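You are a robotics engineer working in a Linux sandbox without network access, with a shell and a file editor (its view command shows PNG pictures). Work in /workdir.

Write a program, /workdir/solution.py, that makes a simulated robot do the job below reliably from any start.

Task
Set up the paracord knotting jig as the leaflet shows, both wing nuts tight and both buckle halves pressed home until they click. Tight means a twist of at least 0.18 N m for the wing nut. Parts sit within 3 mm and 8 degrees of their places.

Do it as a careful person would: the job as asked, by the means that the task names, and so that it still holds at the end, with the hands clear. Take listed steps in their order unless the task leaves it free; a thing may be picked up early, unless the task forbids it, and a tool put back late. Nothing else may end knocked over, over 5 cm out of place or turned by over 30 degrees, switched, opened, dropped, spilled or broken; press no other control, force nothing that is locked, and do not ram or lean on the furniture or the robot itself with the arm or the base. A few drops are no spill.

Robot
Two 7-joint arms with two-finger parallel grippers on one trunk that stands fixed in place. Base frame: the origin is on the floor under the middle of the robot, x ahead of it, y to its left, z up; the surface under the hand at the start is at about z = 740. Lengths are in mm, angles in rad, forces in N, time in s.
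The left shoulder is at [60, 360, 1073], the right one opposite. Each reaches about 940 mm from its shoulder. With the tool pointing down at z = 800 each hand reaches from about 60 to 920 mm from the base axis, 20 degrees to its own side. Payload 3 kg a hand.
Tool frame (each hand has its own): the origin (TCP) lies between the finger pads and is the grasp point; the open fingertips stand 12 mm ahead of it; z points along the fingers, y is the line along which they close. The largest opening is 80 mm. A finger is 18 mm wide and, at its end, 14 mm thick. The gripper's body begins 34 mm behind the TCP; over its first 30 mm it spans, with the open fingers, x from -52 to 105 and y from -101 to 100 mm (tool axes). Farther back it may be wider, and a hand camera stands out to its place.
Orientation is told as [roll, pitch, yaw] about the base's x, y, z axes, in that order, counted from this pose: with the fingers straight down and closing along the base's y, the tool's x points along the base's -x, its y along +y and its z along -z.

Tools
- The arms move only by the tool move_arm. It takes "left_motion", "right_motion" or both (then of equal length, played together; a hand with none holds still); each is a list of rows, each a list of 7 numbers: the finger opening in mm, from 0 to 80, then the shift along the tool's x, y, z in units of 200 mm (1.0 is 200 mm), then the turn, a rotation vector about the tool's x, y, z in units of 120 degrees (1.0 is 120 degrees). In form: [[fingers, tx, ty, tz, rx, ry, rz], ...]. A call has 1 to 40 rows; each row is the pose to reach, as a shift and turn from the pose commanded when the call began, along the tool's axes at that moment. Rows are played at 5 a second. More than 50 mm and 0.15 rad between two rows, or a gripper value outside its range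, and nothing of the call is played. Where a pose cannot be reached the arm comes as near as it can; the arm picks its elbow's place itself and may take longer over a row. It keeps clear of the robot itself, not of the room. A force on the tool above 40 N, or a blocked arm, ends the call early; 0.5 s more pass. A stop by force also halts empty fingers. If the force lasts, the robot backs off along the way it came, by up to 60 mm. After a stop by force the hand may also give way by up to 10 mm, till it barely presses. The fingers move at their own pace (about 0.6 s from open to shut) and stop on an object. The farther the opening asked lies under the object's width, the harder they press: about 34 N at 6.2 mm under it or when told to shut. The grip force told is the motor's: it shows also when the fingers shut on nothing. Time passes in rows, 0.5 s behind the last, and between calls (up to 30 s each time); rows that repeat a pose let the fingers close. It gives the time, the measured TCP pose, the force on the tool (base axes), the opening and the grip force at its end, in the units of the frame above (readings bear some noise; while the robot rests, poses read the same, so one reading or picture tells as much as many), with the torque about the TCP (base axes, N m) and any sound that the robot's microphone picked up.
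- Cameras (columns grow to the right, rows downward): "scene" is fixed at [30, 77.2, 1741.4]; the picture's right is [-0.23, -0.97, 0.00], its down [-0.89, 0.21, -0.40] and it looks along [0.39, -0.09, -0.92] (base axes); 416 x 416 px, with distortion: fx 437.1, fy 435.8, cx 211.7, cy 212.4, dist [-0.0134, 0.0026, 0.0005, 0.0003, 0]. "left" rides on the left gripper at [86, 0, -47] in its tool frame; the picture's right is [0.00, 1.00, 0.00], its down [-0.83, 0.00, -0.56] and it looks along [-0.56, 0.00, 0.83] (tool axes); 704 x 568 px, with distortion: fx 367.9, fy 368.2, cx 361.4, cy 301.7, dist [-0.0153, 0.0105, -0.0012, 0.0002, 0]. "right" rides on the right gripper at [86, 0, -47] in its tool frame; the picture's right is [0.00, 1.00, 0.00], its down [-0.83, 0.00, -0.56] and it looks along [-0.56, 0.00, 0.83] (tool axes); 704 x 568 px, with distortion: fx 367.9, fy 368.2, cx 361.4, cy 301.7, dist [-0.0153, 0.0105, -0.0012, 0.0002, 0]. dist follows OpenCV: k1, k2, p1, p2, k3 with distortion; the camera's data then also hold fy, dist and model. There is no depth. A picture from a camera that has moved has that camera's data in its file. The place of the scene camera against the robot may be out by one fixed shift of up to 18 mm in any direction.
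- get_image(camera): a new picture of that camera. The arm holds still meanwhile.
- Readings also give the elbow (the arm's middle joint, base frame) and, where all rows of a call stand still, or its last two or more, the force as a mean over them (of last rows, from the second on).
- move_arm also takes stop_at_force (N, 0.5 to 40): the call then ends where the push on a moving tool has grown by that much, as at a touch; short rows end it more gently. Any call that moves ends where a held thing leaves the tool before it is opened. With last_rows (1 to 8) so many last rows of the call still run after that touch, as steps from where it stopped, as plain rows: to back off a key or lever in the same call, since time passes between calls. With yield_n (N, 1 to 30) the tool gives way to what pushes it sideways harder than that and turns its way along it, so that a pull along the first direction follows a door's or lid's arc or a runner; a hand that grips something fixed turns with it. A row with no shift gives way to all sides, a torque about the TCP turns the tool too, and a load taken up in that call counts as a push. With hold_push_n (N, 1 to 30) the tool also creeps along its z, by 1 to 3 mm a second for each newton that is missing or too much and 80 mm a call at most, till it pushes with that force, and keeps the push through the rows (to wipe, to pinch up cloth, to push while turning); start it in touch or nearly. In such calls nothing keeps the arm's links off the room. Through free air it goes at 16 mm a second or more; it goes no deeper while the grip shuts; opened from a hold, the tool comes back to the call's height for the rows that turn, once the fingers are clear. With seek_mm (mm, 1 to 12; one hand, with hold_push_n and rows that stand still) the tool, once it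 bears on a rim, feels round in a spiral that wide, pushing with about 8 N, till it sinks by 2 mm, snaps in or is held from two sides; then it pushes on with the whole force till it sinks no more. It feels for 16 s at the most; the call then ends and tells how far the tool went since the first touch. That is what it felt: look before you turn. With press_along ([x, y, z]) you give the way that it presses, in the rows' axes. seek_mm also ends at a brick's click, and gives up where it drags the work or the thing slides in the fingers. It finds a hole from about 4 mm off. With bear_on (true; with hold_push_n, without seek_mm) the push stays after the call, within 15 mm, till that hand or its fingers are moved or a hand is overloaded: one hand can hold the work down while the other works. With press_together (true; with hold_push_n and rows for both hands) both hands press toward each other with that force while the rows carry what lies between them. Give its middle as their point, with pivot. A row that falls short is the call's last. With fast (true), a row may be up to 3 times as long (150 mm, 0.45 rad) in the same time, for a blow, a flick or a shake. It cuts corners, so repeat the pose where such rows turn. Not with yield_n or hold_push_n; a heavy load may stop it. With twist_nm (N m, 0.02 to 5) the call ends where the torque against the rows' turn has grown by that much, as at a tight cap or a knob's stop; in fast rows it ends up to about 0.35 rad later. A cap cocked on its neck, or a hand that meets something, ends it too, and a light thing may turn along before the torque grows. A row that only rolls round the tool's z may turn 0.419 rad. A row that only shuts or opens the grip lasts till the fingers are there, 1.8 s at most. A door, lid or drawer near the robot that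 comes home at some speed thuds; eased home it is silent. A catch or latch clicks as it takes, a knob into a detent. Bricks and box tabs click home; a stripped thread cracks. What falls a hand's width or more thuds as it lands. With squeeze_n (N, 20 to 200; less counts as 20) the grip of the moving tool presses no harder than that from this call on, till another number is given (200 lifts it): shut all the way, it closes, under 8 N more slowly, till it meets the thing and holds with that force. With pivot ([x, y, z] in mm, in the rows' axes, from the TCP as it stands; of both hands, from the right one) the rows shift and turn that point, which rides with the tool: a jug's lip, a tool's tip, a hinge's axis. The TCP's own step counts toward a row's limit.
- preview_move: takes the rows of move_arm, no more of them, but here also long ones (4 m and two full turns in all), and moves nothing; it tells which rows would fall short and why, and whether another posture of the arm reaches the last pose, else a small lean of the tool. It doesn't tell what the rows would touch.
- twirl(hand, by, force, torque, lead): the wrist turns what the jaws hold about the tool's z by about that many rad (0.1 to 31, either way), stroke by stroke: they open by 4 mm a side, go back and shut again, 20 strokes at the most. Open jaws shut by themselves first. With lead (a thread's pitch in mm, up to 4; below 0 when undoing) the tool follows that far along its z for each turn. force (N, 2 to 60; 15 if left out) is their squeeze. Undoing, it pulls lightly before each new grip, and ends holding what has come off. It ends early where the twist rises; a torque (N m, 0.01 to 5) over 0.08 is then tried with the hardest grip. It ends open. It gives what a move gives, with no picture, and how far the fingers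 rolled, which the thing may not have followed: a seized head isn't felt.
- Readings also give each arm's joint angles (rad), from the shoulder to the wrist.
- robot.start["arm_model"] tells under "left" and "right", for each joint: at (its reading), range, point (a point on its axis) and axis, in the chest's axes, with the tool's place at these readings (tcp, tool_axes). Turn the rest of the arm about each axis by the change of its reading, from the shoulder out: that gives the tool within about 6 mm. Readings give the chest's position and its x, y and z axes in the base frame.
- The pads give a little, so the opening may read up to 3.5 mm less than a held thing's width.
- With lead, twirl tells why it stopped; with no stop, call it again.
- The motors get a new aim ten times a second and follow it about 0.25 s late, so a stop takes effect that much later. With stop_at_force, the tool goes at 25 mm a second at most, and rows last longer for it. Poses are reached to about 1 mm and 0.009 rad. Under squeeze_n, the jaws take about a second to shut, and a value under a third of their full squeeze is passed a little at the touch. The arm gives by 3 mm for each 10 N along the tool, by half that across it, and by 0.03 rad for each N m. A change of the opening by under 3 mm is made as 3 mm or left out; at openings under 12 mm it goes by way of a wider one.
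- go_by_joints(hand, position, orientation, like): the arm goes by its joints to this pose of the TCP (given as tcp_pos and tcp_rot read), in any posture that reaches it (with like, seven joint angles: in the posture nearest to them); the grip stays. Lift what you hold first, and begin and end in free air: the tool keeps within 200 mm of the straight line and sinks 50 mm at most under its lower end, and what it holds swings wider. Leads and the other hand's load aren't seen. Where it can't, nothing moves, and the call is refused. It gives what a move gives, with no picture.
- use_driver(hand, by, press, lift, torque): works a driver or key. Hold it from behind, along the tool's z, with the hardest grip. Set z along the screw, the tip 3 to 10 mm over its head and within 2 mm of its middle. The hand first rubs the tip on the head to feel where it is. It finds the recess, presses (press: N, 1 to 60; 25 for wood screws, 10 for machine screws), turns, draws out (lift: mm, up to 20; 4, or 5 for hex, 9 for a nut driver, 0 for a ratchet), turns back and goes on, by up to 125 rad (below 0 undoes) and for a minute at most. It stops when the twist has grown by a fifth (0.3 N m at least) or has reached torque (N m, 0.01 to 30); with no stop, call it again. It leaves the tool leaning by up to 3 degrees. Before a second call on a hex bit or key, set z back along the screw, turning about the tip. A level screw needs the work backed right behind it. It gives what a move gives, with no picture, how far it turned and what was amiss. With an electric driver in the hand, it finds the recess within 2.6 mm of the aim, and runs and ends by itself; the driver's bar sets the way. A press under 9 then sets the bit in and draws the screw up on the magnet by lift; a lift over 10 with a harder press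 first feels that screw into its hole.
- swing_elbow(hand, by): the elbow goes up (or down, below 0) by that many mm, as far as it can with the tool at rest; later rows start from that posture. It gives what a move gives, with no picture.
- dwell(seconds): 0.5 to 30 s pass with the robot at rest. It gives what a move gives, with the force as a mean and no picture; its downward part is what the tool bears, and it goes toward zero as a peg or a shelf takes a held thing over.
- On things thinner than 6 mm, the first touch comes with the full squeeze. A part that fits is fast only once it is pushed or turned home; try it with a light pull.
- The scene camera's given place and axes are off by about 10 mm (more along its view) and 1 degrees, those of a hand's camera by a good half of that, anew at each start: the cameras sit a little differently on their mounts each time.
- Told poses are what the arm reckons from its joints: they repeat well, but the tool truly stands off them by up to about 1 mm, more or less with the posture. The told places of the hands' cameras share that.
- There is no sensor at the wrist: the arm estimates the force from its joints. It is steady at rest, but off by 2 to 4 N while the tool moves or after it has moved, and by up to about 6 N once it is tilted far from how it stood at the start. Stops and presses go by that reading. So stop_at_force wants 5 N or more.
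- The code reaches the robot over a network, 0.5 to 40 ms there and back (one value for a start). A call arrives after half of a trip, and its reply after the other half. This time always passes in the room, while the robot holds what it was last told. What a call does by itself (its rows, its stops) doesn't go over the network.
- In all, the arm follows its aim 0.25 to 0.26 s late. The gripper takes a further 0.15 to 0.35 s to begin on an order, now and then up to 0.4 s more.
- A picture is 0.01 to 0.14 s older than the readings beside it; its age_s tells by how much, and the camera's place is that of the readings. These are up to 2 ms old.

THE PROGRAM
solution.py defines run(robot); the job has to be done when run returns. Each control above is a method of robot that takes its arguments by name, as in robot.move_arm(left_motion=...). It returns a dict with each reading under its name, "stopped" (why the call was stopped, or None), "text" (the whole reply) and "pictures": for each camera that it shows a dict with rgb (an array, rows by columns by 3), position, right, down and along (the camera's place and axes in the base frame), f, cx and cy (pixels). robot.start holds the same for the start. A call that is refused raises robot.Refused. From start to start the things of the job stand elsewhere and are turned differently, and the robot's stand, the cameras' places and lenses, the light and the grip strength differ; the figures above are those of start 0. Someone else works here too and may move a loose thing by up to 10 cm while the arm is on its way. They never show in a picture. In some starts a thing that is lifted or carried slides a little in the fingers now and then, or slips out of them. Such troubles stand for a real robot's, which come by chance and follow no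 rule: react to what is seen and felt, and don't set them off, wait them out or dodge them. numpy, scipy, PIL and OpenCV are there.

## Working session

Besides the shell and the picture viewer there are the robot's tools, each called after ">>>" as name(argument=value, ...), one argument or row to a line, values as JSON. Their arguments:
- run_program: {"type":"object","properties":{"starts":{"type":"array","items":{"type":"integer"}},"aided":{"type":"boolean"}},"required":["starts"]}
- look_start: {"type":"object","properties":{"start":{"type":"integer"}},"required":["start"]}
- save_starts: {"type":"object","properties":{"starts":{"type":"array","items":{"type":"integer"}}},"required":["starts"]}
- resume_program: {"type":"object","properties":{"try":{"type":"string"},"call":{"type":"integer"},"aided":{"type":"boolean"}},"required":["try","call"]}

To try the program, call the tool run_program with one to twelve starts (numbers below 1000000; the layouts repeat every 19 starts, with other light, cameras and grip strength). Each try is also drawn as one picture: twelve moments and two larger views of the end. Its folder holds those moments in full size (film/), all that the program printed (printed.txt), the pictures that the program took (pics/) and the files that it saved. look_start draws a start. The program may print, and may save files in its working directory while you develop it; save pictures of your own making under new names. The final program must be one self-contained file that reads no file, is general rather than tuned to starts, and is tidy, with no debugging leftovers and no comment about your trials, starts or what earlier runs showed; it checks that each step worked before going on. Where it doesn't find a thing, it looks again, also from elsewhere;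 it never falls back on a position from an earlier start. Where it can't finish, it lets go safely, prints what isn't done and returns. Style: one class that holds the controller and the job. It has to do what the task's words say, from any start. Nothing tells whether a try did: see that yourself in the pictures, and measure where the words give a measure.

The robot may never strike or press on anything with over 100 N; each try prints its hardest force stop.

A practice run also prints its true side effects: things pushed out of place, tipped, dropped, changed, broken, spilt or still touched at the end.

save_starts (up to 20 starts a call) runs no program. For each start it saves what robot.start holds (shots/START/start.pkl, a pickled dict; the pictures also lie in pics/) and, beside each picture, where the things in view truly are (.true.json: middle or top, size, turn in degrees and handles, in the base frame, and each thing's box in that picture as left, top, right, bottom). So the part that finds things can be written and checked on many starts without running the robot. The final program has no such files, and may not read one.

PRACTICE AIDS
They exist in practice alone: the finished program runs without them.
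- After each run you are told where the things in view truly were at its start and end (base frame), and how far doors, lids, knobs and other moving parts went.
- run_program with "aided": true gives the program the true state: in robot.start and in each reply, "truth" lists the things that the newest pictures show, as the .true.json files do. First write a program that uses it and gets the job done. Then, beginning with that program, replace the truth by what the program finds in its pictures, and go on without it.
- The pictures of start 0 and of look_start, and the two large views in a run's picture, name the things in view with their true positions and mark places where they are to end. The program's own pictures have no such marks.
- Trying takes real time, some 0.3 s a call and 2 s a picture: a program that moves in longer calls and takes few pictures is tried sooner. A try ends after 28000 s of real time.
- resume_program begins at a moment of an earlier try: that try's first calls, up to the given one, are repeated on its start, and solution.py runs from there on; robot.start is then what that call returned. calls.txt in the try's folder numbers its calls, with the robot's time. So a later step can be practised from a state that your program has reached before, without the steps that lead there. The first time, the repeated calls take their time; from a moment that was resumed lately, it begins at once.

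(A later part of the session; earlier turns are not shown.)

View /workdir/dev/v/sc8.png

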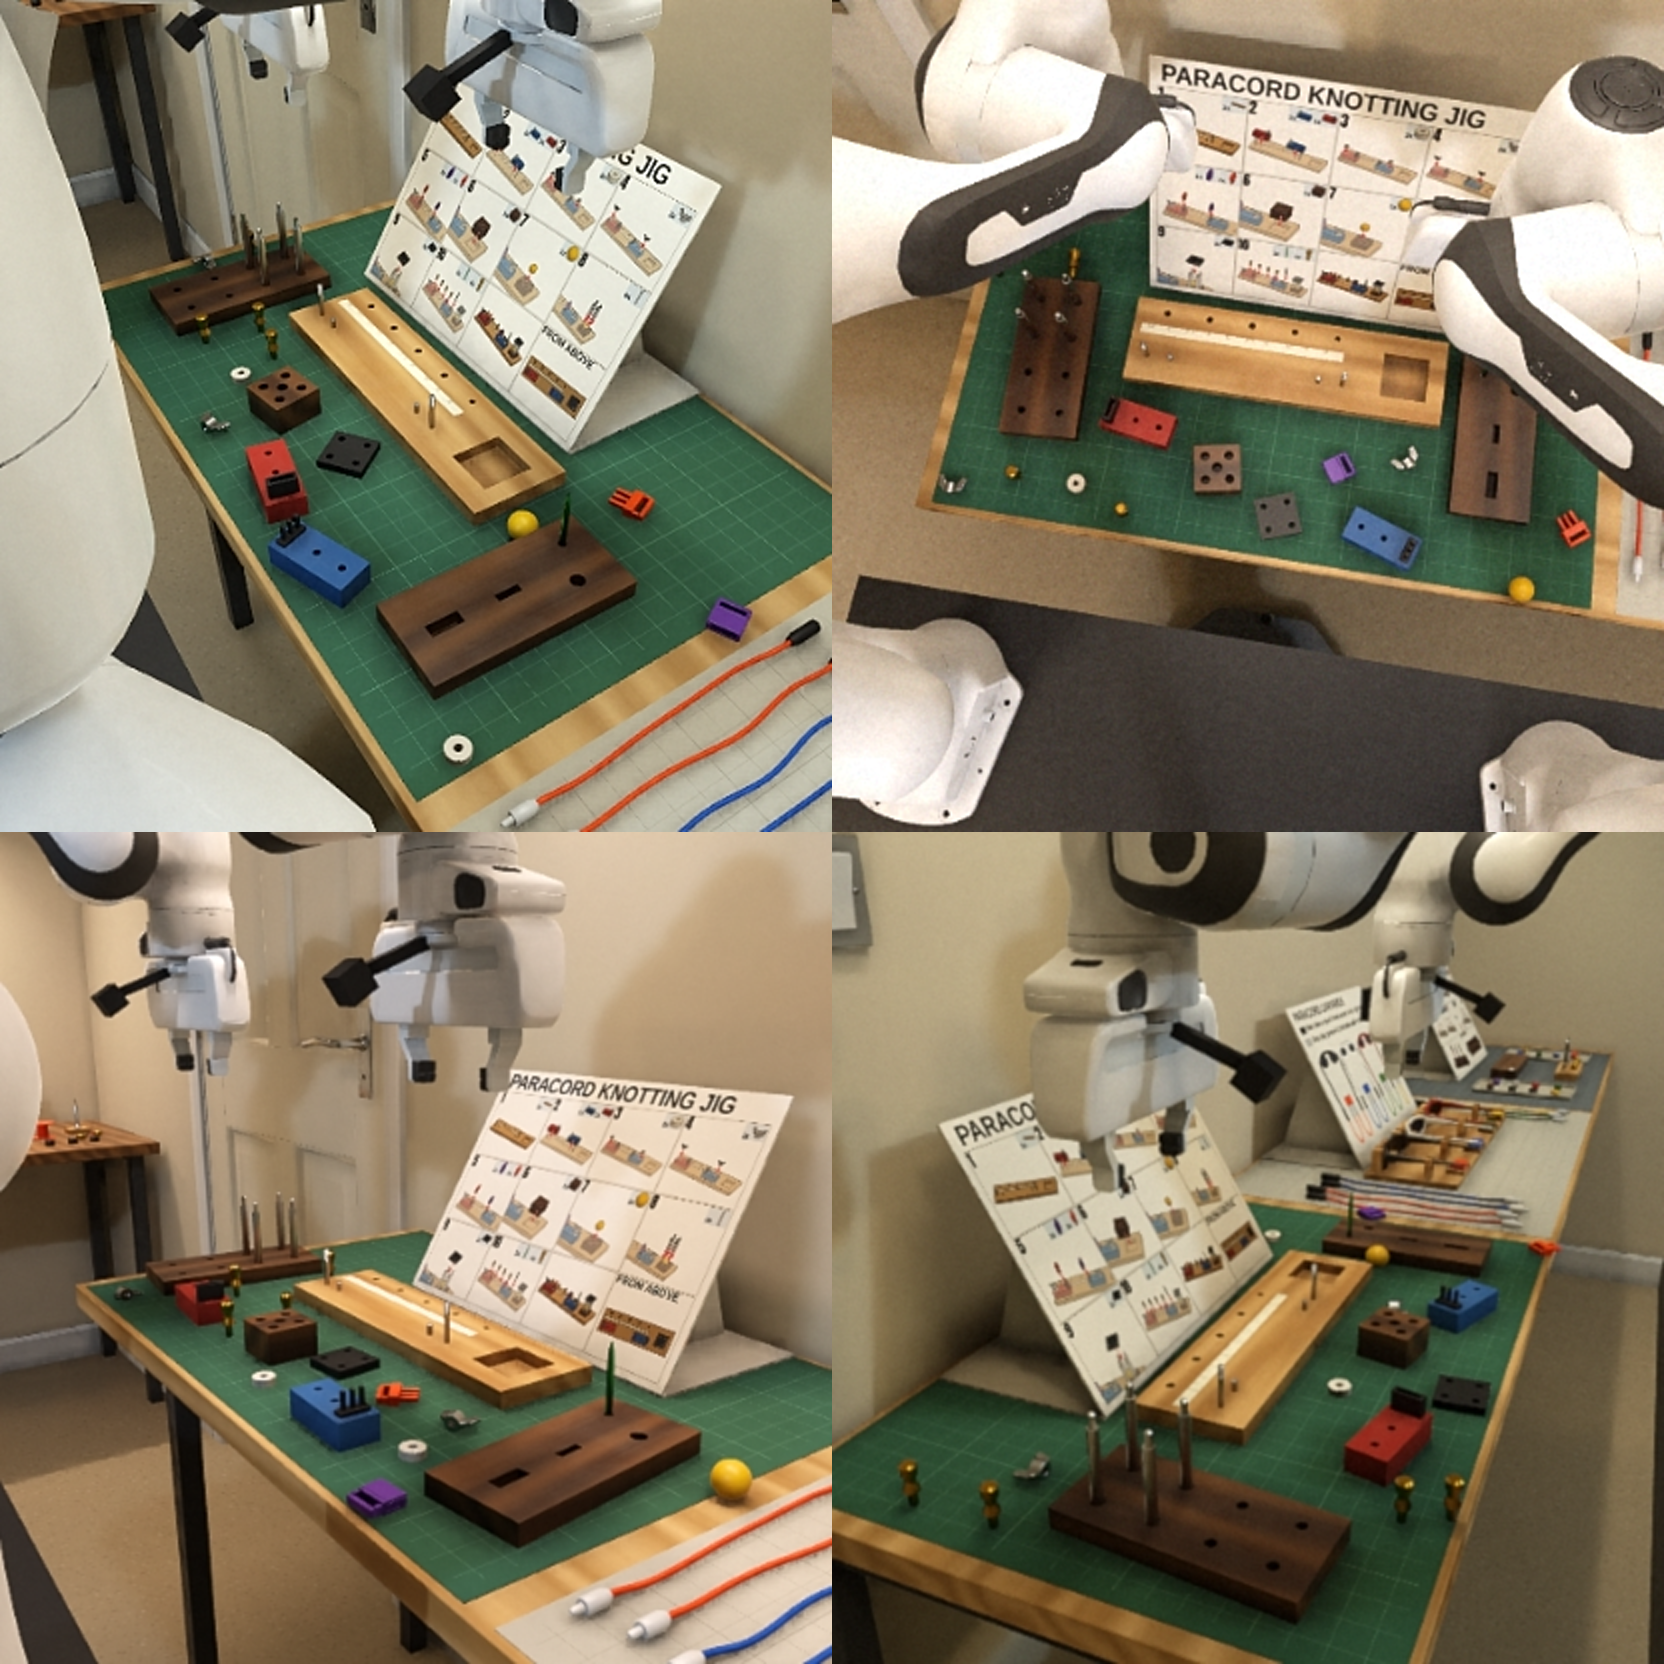

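View /workdir/dev/v/sc12.png

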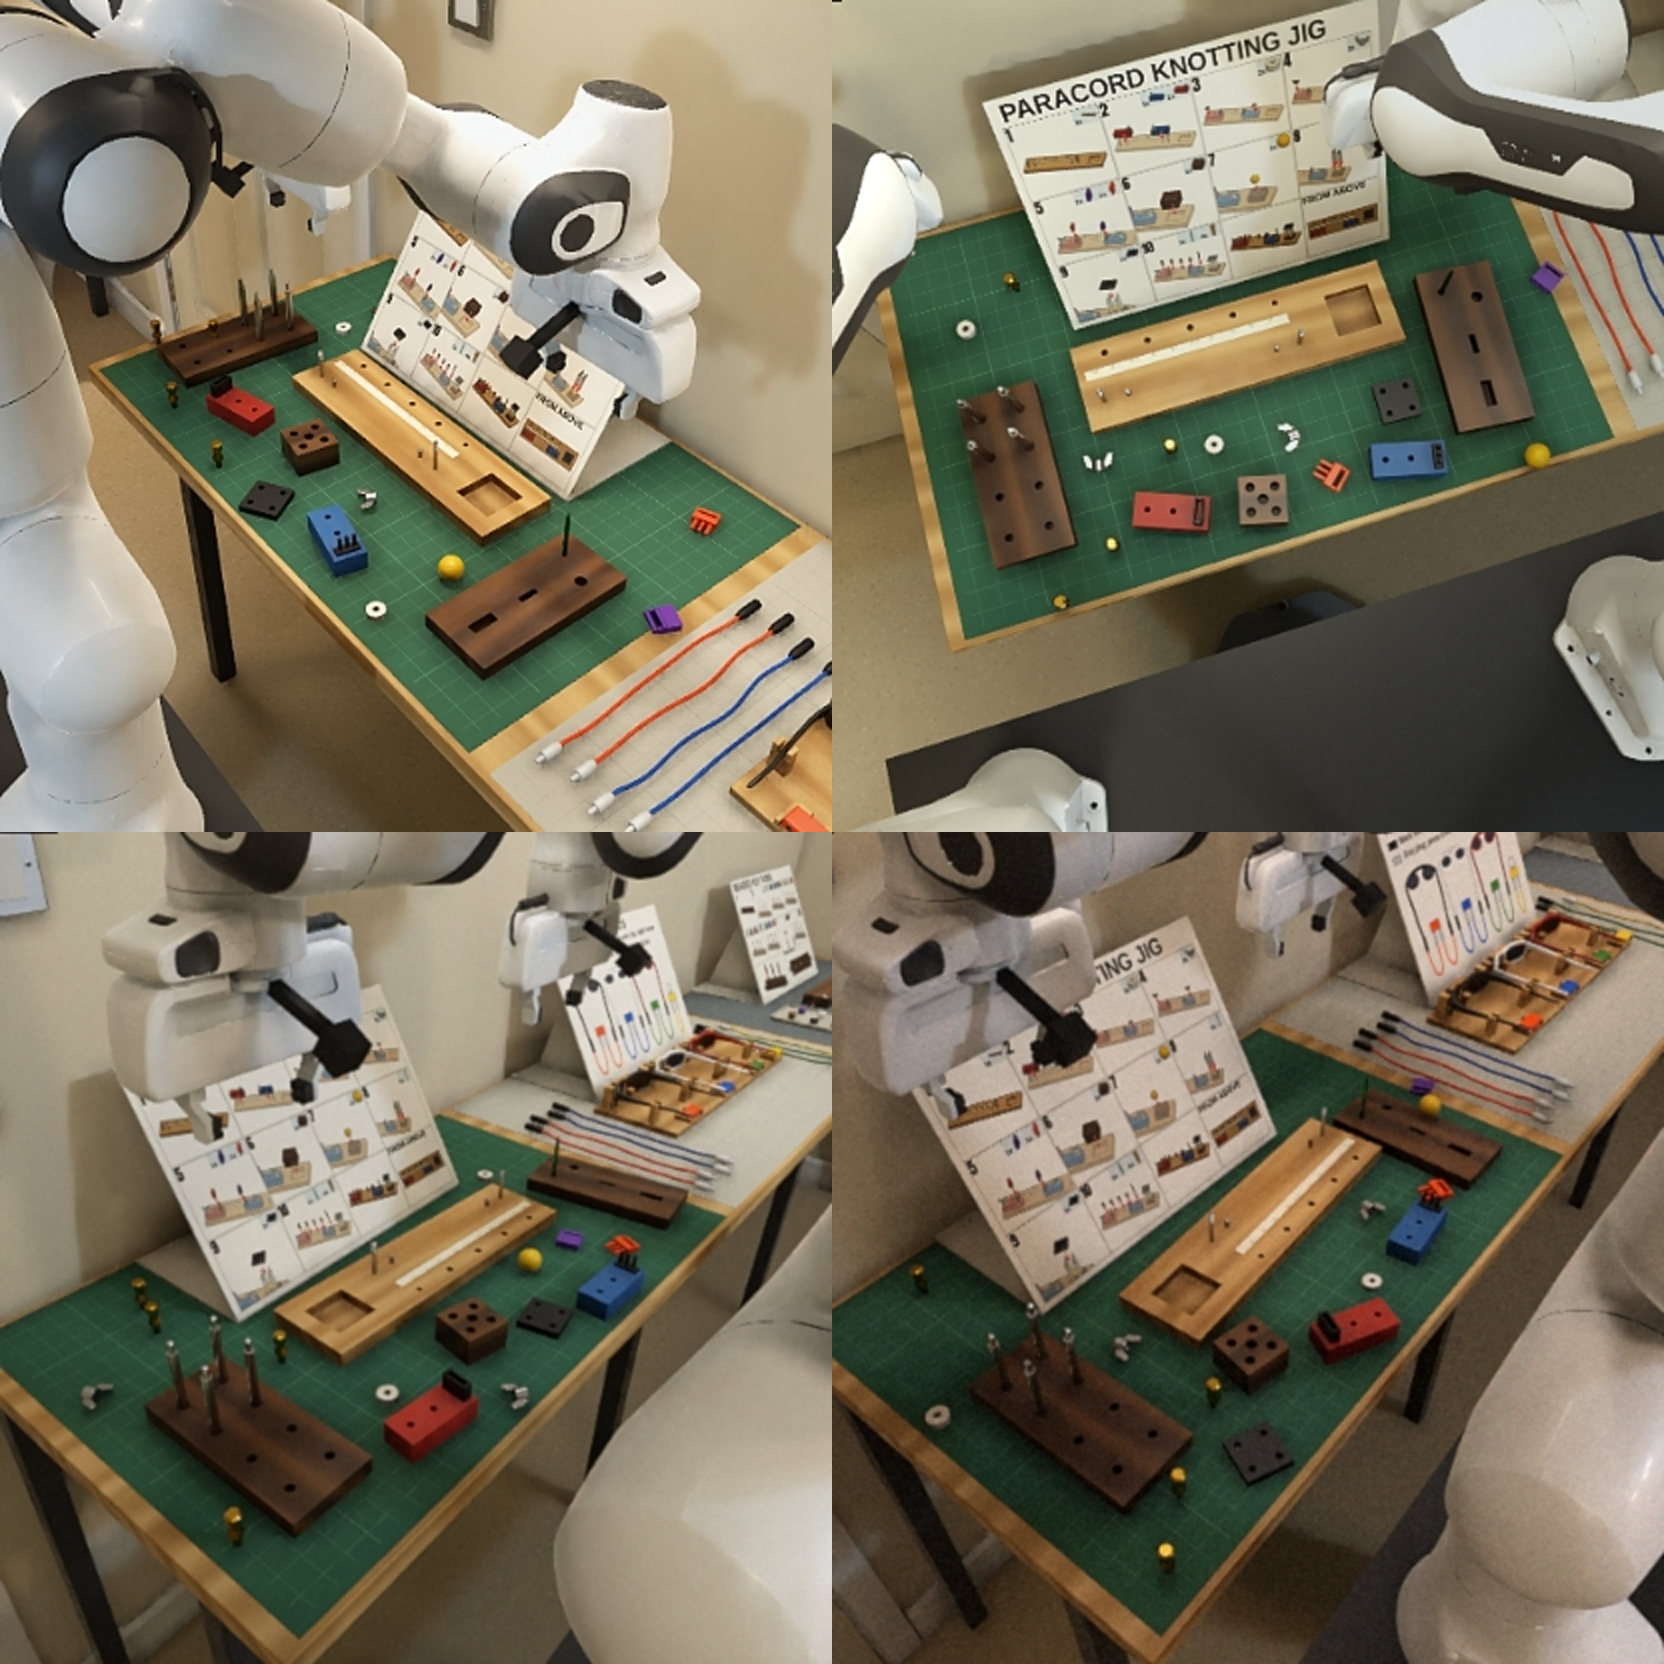

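View /workdir/dev/v/sc16.png

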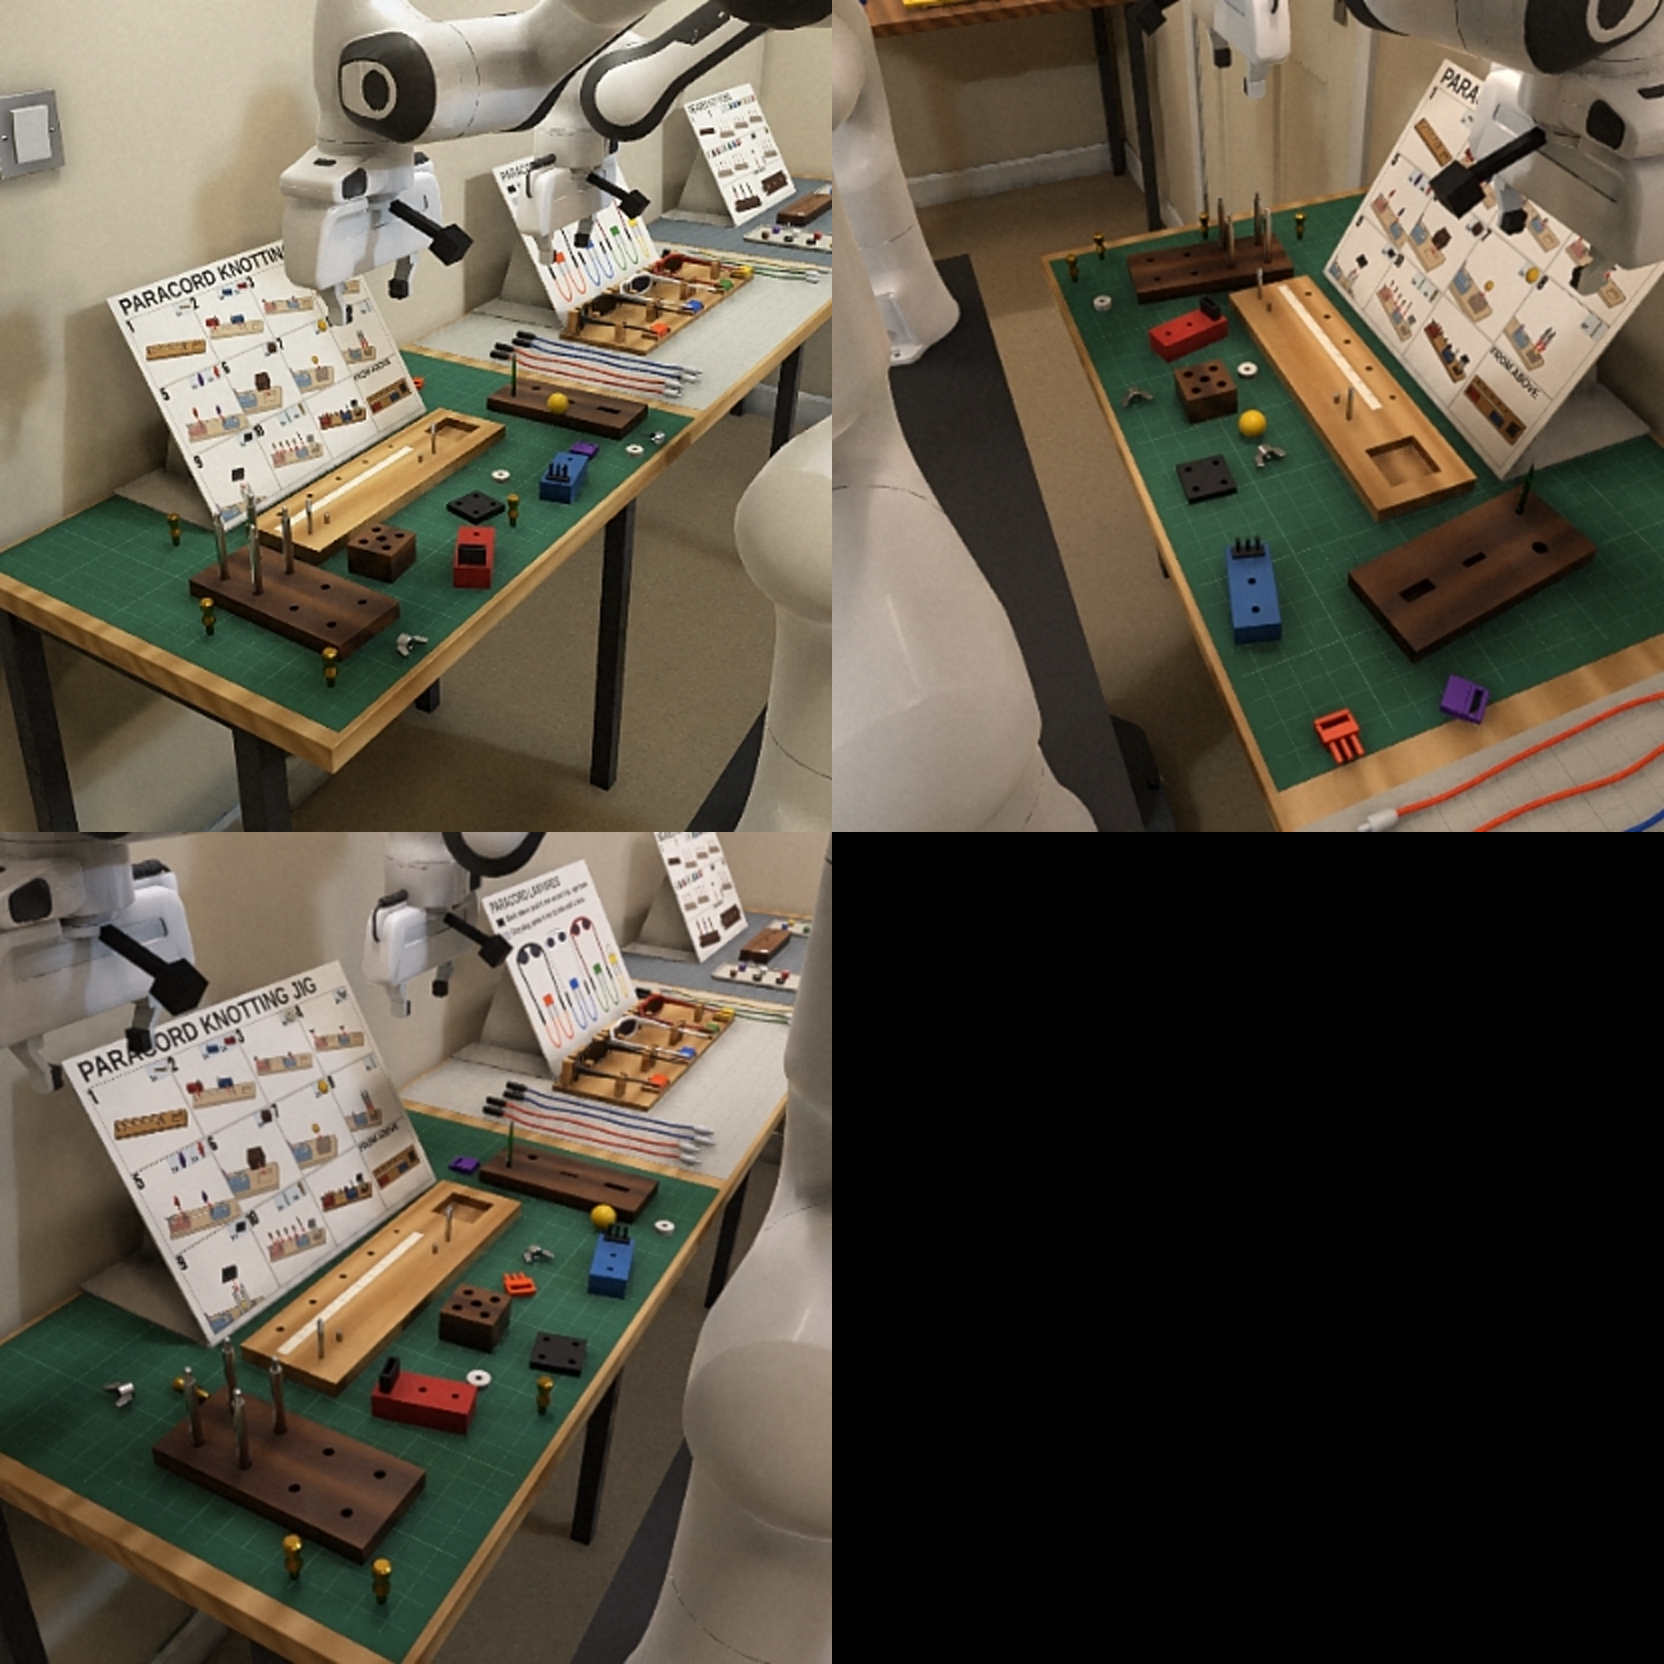

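```bash
mkdir -p /workdir/dev && cd /workdir && cat > dev/base.py <<'EOF'
import numpy as np, cv2, pickle, time
from scipy.spatial.transform import Rotation as Rot
R0 = np.diag([-1., 1., -1.])
def rpy2R(r): return Rot.from_euler('xyz', r).as_matrix() @ R0
def R2rpy(R): return Rot.from_matrix(R @ R0).as_euler('xyz')
def down(yaw=0., pitch=0., roll=0.): return rpy2R([roll, pitch, yaw])
CAMP = np.array([86., 0, -47]); CAMA = np.array([-0.5624, 0, 0.8268])
class X:
    def __init__(s, robot):
        s.r = robot; s.last = robot.start; s.cmd = {}; s.g = {}; s.log = []
        for h in ('left', 'right'):
            s.cmd[h] = s.meas(h); s.g[h] = s.last[h + '_gripper_width']
    def meas(s, h): return np.array(s.last[h + '_tcp_pos'], float), rpy2R(s.last[h + '_tcp_rot'])
    def rows(s, h, poses, g):
        p0, Ra = s.cmd[h]
        return [[float(g)] + list(map(float, Ra.T @ (p - p0) / 200)) + list(map(float, Rot.from_matrix(Ra.T @ R).as_rotvec() / np.radians(120))) for p, R in poses]
    def go(s, h, p=None, R=None, g=None, step=45, rstep=0.14, hold=0, **kw):
        p0, Ra = s.cmd[h]
        p = p0 if p is None else np.array(p, float); R = Ra if R is None else R
        g = s.g[h] if g is None else g
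        rv = Rot.from_matrix(Ra.T @ R).as_rotvec()
        n = max(1, int(np.ceil(np.linalg.norm(p - p0) / step)), int(np.ceil(np.linalg.norm(rv) / rstep)))
        poses = [(p0 + (p - p0) * k / n, Ra @ Rot.from_rotvec(rv * k / n).as_matrix()) for k in range(1, n + 1)] + [(p, R)] * hold
        while poses:
            part, poses = poses[:40], poses[40:]
            s.last = s.r.move_arm(**{h + '_motion': s.rows(h, part, g)}, **kw)
            s.g[h] = g; s.cmd[h] = part[-1]
            if s.last['stopped'] or 'hold_push_n' in kw or 'yield_n' in kw:
                s.cmd[h] = s.meas(h); break
        return s.last
    def show(s, h, tag=''):
        l = s.last; p, R = s.meas(h)
        print(tag, 't', l['time_s'], h, l[h+'_tcp_pos'], l[h+'_tcp_rot'], 'err', np.round(p - s.cmd[h][0], 1), 'F', l[h+'_contact_force'], 'T', l[h+'_wrist_torque'], 'w', l[h+'_gripper_width'], l[h+'_gripper_force'], 'stop', l['stopped'])
    def pic(s, c, tag=''):
        r = s.r.get_image(camera=c)
        s.log.append((tag, c, r)); return r
    def look(s, h, target, dist, R):
        cam = np.array(target, float) - dist * (R @ CAMA)
        return s.go(h, cam - R @ CAMP, R)
    def save(s, name='log.pkl'): pickle.dump(s.log, open(name, 'wb'))
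EOF
cat > dev/e1.py <<'EOF'
def run(robot):
    x = X(robot)
    print([a for a in dir(robot) if not a.startswith('_')])
    t=time.time()
    x.go('left', [450, 380, 1050], down()); x.show('left')
    print(x.last.keys()); print(x.last['text']); print(x.last['pictures'].keys())
    R = down(pitch=-0.35)
    x.go('right', [520, -100, 1050], R)
    for (tx, tz) in ((745, 950), (700, 870), (655, 790)):
        for y in (125, 25, -75, -175):
            x.look('right', [tx, y, tz], 170, R); x.show('right')
            x.pic('right')
    print(time.time()-t)
    print(x.log[-1][2].keys(), x.log[-1][2]['text'])
    x.save()
EOF
cat dev/base.py dev/e1.py > solution.py
python3 - <<'EOF'
import pickle,numpy as np
s=pickle.load(open('/workdir/shots/0/start.pkl','rb'))
def ray(p,u,v):
    d=p['along']+p['right']*(u-p['cx'])/p['f']+p['down']*(v-p['cy'])/p['fy']; return p['position'],d/np.linalg.norm(d)
def tri(rs):
    A=sum(np.eye(3)-np.outer(d,d) for o,d in rs); b=sum((np.eye(3)-np.outer(d,d))@o for o,d in rs); return np.linalg.solve(A,b)
P=s['pictures']
for c,u,v in (('right',342,204),('left',273,175)):
    o,d=ray(P[c],u,v); print(o+d*(742-o[2])/d[2])
print(tri([ray(P['right'],350,379),ray(P['scene'],263,68)]))
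o,d=ray(P['right'],334,551); print(o,d, o+d*(-228-o[1])/d[1])
EOF
```

```text
[ 649.60231273 -237.01284739  742.        ]
[639.10831135 183.46993523 742.        ]
[ 746.38104941 -224.73482507  894.27917865]
[ 516.9 -216.1 1118. ] [ 0.92811604 -0.06008977 -0.36740964] [ 700.70135666 -228.         1045.23928071]
```

```bash
cd /workdir && sed -i 's/((745, 950), (700, 870), (655, 790))/((772, 945), (726, 870), (675, 790))/' dev/e1.py && cat dev/base.py dev/e1.py > solution.py
```

```text
(no output)
```

>>> run_program(
  starts=[0],
  aided=true,
)

```text
start 0: the program ran to its end; ended at 23 s after 26 calls; force stops 0; side effects: none; picture: runs/003_start0/film.png
truly, at the start (base frame, mm): jig board middle [560.0, -25.0, 772.0], turned -90.0 degrees; red end block middle [354.0, 149.0, 763.0], turned 40.0 degrees; nylon collar middle [442.0, 92.0, 744.0], turned 72.0 degrees; blue end block middle [413.0, -186.0, 764.0], turned 4.0 degrees; nylon collar middle [332.0, 57.0, 744.0], turned 97.0 degrees; rod block middle [450.0, 14.0, 758.0], turned -136.0 degrees; knotting rod middle [585.0, 307.0, 792.0], turned -85.0 degrees; cord peg middle [365.0, 291.0, 760.0], turned 89.0 degrees; knotting rod middle [589.0, 259.0, 792.0], turned -85.0 degrees; cord peg middle [565.0, 360.0, 760.0], turned -7.0 degrees; knotting rod middle [535.0, 303.0, 792.0], turned -85.0 degrees; cord peg middle [449.0, 190.0, 760.0], turned -49.0 degrees; knotting rod middle [539.0, 255.0, 792.0], turned -85.0 degrees; cord peg middle [345.0, -116.0, 760.0], turned 5.0 degrees; core ball middle [352.0, -338.0, 754.0], turned -83.0 degrees; rod spacer middle [403.0, -102.0, 745.0], turned 164.0 degrees
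truly, at the end (base frame, mm): jig board middle [560.0, -25.0, 772.0], turned -90.0 degrees; red end block middle [354.0, 149.0, 763.0], turned 40.0 degrees; nylon collar middle [442.0, 92.0, 744.0], turned 72.0 degrees; blue end block middle [413.0, -186.0, 764.0], turned 4.0 degrees; nylon collar middle [332.0, 57.0, 744.0], turned 97.0 degrees; rod block middle [450.0, 14.0, 758.0], turned -136.0 degrees; knotting rod middle [585.0, 307.0, 792.0], turned -85.0 degrees; cord peg middle [365.0, 291.0, 760.0], turned 89.0 degrees; knotting rod middle [589.0, 259.0, 792.0], turned -85.0 degrees; cord peg middle [565.0, 360.0, 760.0], turned -7.0 degrees; knotting rod middle [535.0, 303.0, 792.0], turned -85.0 degrees; cord peg middle [449.0, 190.0, 760.0], turned -49.0 degrees; knotting rod middle [539.0, 255.0, 792.0], turned -85.0 degrees; cord peg middle [345.0, -116.0, 760.0], turned 5.0 degrees; core ball middle [352.0, -338.0, 754.0], turned -83.0 degrees; rod spacer middle [403.0, -102.0, 745.0], turned 164.0 degrees
contact_force: [1.6, 0.8, -1.2]
left_wrist_torque: [-0.19, 0.13, 0.1]
left_gripper_width: 80.0
left_gripper_force: 0.1
left_joint angles: [-0.024, -0.456, -0.024, 2.592, -0.012, 1.004, -0.037]
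left_elbow: [-5.0, 361.1, 1392.9]
right_tcp_pos: [604.5, -215.9, 1071.6]
right_tcp_rot: [-0.004, -0.002, 0.002]
right_contact_force: [1.1, 0.6, -0.5]
right_wrist_torque: [-0.12, 0.14, 0.04]
right_gripper_width: 80.0
right_gripper_force: 0.0
right_joint angles: [0.182, 0.045, 0.08, 2.011, -0.009, 1.086, 0.264]
right_elbow: [153.8, -335.9, 1385.0]
left joints allow a turn about the tool's z of: [4.363, -2.967]
chest position: [0.2, 0.0, 1072.9]
chest axes: [[1.0, 0.0001, -0.0001], [-0.0001, 1.0, 0.0], [0.0001, 0.0, 1.0]]
dict_keys([])
 t 7.1 right [731.5, 123.6, 1030.5] [0.002, -0.349, -0.002] err [ 0.6 -1.4  0.9] F [-1.1, 0.3, -1.6] T [0.04, -0.09, 0.05] w 80.0 0.1 stop None
 t 9.0 right [731.0, 25.4, 1029.4] [0.002, -0.349, -0.002] err [ 0.1  0.4 -0.2] F [1.5, -1.2, 0.2] T [0.17, 0.21, 0.01] w 80.0 0.0 stop None
 t 10.2 right [731.5, -74.9, 1029.4] [0.003, -0.349, -0.002] err [ 0.6  0.1 -0.2] F [-1.7, 2.1, -1.9] T [-0.22, -0.09, -0.14] w 80.0 0.0 stop None
 t 11.4 right [731.1, -174.9, 1029.6] [0.005, -0.347, 0.0] err [0.2 0.1 0. ] F [-1.3, 1.1, -1.8] T [0.04, -0.19, -0.15] w 80.0 0.0 stop None
 t 13.3 right [685.1, 125.4, 954.2] [0.0, -0.347, -0.004] err [ 0.2  0.4 -0.4] F [0.6, -0.9, -0.5] T [0.24, 0.1, 0.08] w 80.0 0.1 stop None
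 t 14.6 right [685.3, 24.5, 954.5] [0.003, -0.349, -0.002] err [ 0.4 -0.5 -0.1] F [0.2, -0.7, -1.5] T [0.27, 0.06, 0.01] w 80.0 0.1 stop None
 t 15.9 right [684.7, -74.8, 954.6] [0.003, -0.349, 0.0] err [-0.2  0.2  0. ] F [-0.9, -0.9, 2.2] T [0.05, 0.14, 0.0] w 80.0 0.1 stop None
 t 17.2 right [684.9, -174.2, 954.7] [0.004, -0.347, 0.0] err [0.  0.8 0.1] F [0.6, -0.4, 0.0] T [0.1, 0.2, -0.11] w 80.0 0.0 stop None
 t 19.1 right [634.2, 125.6, 875.0] [0.0, -0.349, -0.002] err [0.3 0.6 0.4] F [-1.6, -0.6, -1.3] T [0.1, -0.16, 0.0] w 80.0 0.0 stop None
 t 20.2 right [634.0, 25.6, 874.7] [0.005, -0.349, 0.0] err [0.1 0.6 0.1] F [-0.2, 0.4, 0.2] T [-0.04, 0.08, -0.05] w 80.0 0.1 stop None
 t 21.5 right [634.1, -74.7, 874.6] [0.003, -0.347, 0.0] err [0.2 0.3 0. ] F [-1.2, 0.5, -1.1] T [-0.04, -0.25, -0.02] w 80.0 0.1 stop None
 t 22.8 right [634.2, -174.7, 874.9] [0.003, -0.347, 0.0] err [0.3 0.3 0.3] F [0.1, 0.2, -0.8] T [0.13, -0.14, 0.02] w 80.0 0.0 stop None
15.16496205329895
dict_keys(['stopped', 'text', 'taken', 'truth', 'pictures']) taken
```

```bash
cd /workdir; ls -R runs/003_start0 | head -70; head -c 2500 runs/003_start0/printed.txt; cat runs/003_start0/calls.txt | cut -c1-200 | head; python3 -c "
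import cv2,glob,numpy as np
f=sorted(glob.glob('runs/003_start0/pics/*right.png'))[-12:]
ims=[cv2.imread(a)[::-1,::-1] for a in f]
for k in range(3):
    g=ims[4*k:4*k+4]
    cv2.imwrite(f'dev/v/lf{k}.png',np.vstack([np.hstack(g[:2]),np.hstack(g[2:])]))
"
```

```text
runs/003_start0:
calls.txt
film
film.png
log.pkl
pics
printed.txt
solution.py

runs/003_start0/film:
00_0s.png
01_0s.png
02_7s.png
03_7s.png
04_7s.png
05_13s.png
06_13s.png
07_19s.png
08_19s.png
09_19s.png
10_23s.png
11_23s.png

runs/003_start0/pics:
000_left.json
000_left.png
000_right.json
000_right.png
000_scene.json
000_scene.png
005_right.json
005_right.png
007_right.json
007_right.png
009_right.json
009_right.png
011_right.json
011_right.png
014_right.json
014_right.png
016_right.json
016_right.png
018_right.json
018_right.png
020_right.json
020_right.png
023_right.json
023_right.png
025_right.json
025_right.png
027_right.json
027_right.png
029_right.json
029_right.png
['Refused', 'start']
 t 2.3 left [451.0, 379.3, 1049.8] [0.0, 0.0, 0.002] err [ 1.  -0.7 -0.2] F [1.6, 0.8, -1.2] T [-0.19, 0.13, 0.1] w 80.0 0.1 stop None
dict_keys(['stopped', 'text', 'time_s', 'left_tcp_pos', 'left_tcp_rot', 'left_contact_force', 'left_wrist_torque', 'left_gripper_width', 'left_gripper_force', 'left_joint angles', 'left_elbow', 'right_tcp_pos', 'right_tcp_rot', 'right_contact_force', 'right_wrist_torque', 'right_gripper_width', 'right_gripper_force', 'right_joint angles', 'right_elbow', "left joints allow a turn about the tool's z of", 'chest position', 'chest axes', 'truth', 'pictures'])
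time_s: 2.3
left_tcp_pos: [451.0, 379.3, 1049.8]
left_tcp_rot: [0.0, 0.0, 0.002]
left_contact_force: [1.6, 0.8, -1.2]
left_wrist_torque: [-0.19, 0.13, 0.1]
left_gripper_width: 80.0
left_gripper_force: 0.1
left_joint angles: [-0.024, -0.456, -0.024, 2.592, -0.012, 1.004, -0.037]
left_elbow: [-5.0, 361.1, 1392.9]
right_tcp_pos: [604.5, -215.9, 1071.6]
right_tcp_rot: [-0.004, -0.002, 0.002]
right_contact_force: [1.1, 0.6, -0.5]
right_wrist_torque: [-0.12, 0.14, 0.04]
right_gripper_width: 80.0
right_gripper_force: 0.0
right_joint angles: [0.182, 0.045, 0.08, 2.011, -0.009, 1.086, 0.264]
right_elbow: [153.8, -335.9, 1385.0]
left joints allow a turn about the tool's z of: [4.363, -2.967]
chest position: [0.2, 0.0, 1072.9]
chest axes: [[1.0, 0.0001, -0.0001], [-0.0001, 1.0, 0.0], [0.0001, 0.0, 1.0]]
dict_keys([])
 t 7.1 right [731.5, 123.6, 1030.5] [0.002, -0.349, -0.002] err [ 0.6 -1.4  0.9] F [-1.1, 0.3, -1.6] T [0.04, -0.09, 0.05] w 80.0 0.1 stop None
 t 9.0 right [731.0, 25.4, 1029.4] [0.002, -0.349, -0.002] err [ 0.1  0.4 -0.2] F [1.5, -1.2, 0.2] T [0.17, 0.21, 0.01] w 80.0 0.0 stop None
 t 10.2 right [731.5, -74.9, 1029.4] [0.003, -0.349, -0.002] err [ 0.6  0.1 -0.2] F [-1.7, 2.1, -1.9] T [-0.22, -0.09, -0.14] w 80.0 0.0 stop None
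 t 11.4 right [731.1, -174.9, 1029.6] [0.005, -0.347, 0.0] err [0.2 0.1 0. ] F [-1.3, 1.1, -1.8] T [0.04, -0.19, -0.15] w 80.0 0.0 stop None
 t 13.3 right [685.1, 125.4, 954.2] [0.0, -0.347, -0.004] err [ 0.2  0.4 -0.4] F [0.6, -0.9, -0.5] T [0.24, 0.1, 0.08] w 80.0 0.1 stop None
 t 14.6 right [685.3, 24.5, 954.5] [0.003, -0.349, -0.002] err [ 0.4 -0.5 -0.1] F [0.2, -0.7, -1.5] T [0.27, 0.06, 0.01] w 80.0 0.1 stop None
 t 15.9 right [684.7, -74.8, 954.6] [0.003, -0.349, 0.0] err [-0.2  0.2  0. ] F [-0.9, -0.9, 2.2] T [0.05, 0.14, 0.0] w 80.0 0.1 stop None
 t 17.2 right [684.9, -174.2, 954.7] [0.004, -0.347, 0.0] err [0.  0.8 01 2.3 s move_arm
2 4.4 s move_arm
3 7.1 s move_arm
4 7.1 s get_image
5 9.0 s move_arm
6 9.0 s get_image
7 10.2 s move_arm
8 10.3 s get_image
9 11.4 s move_arm
10 11.4 s get_image
```

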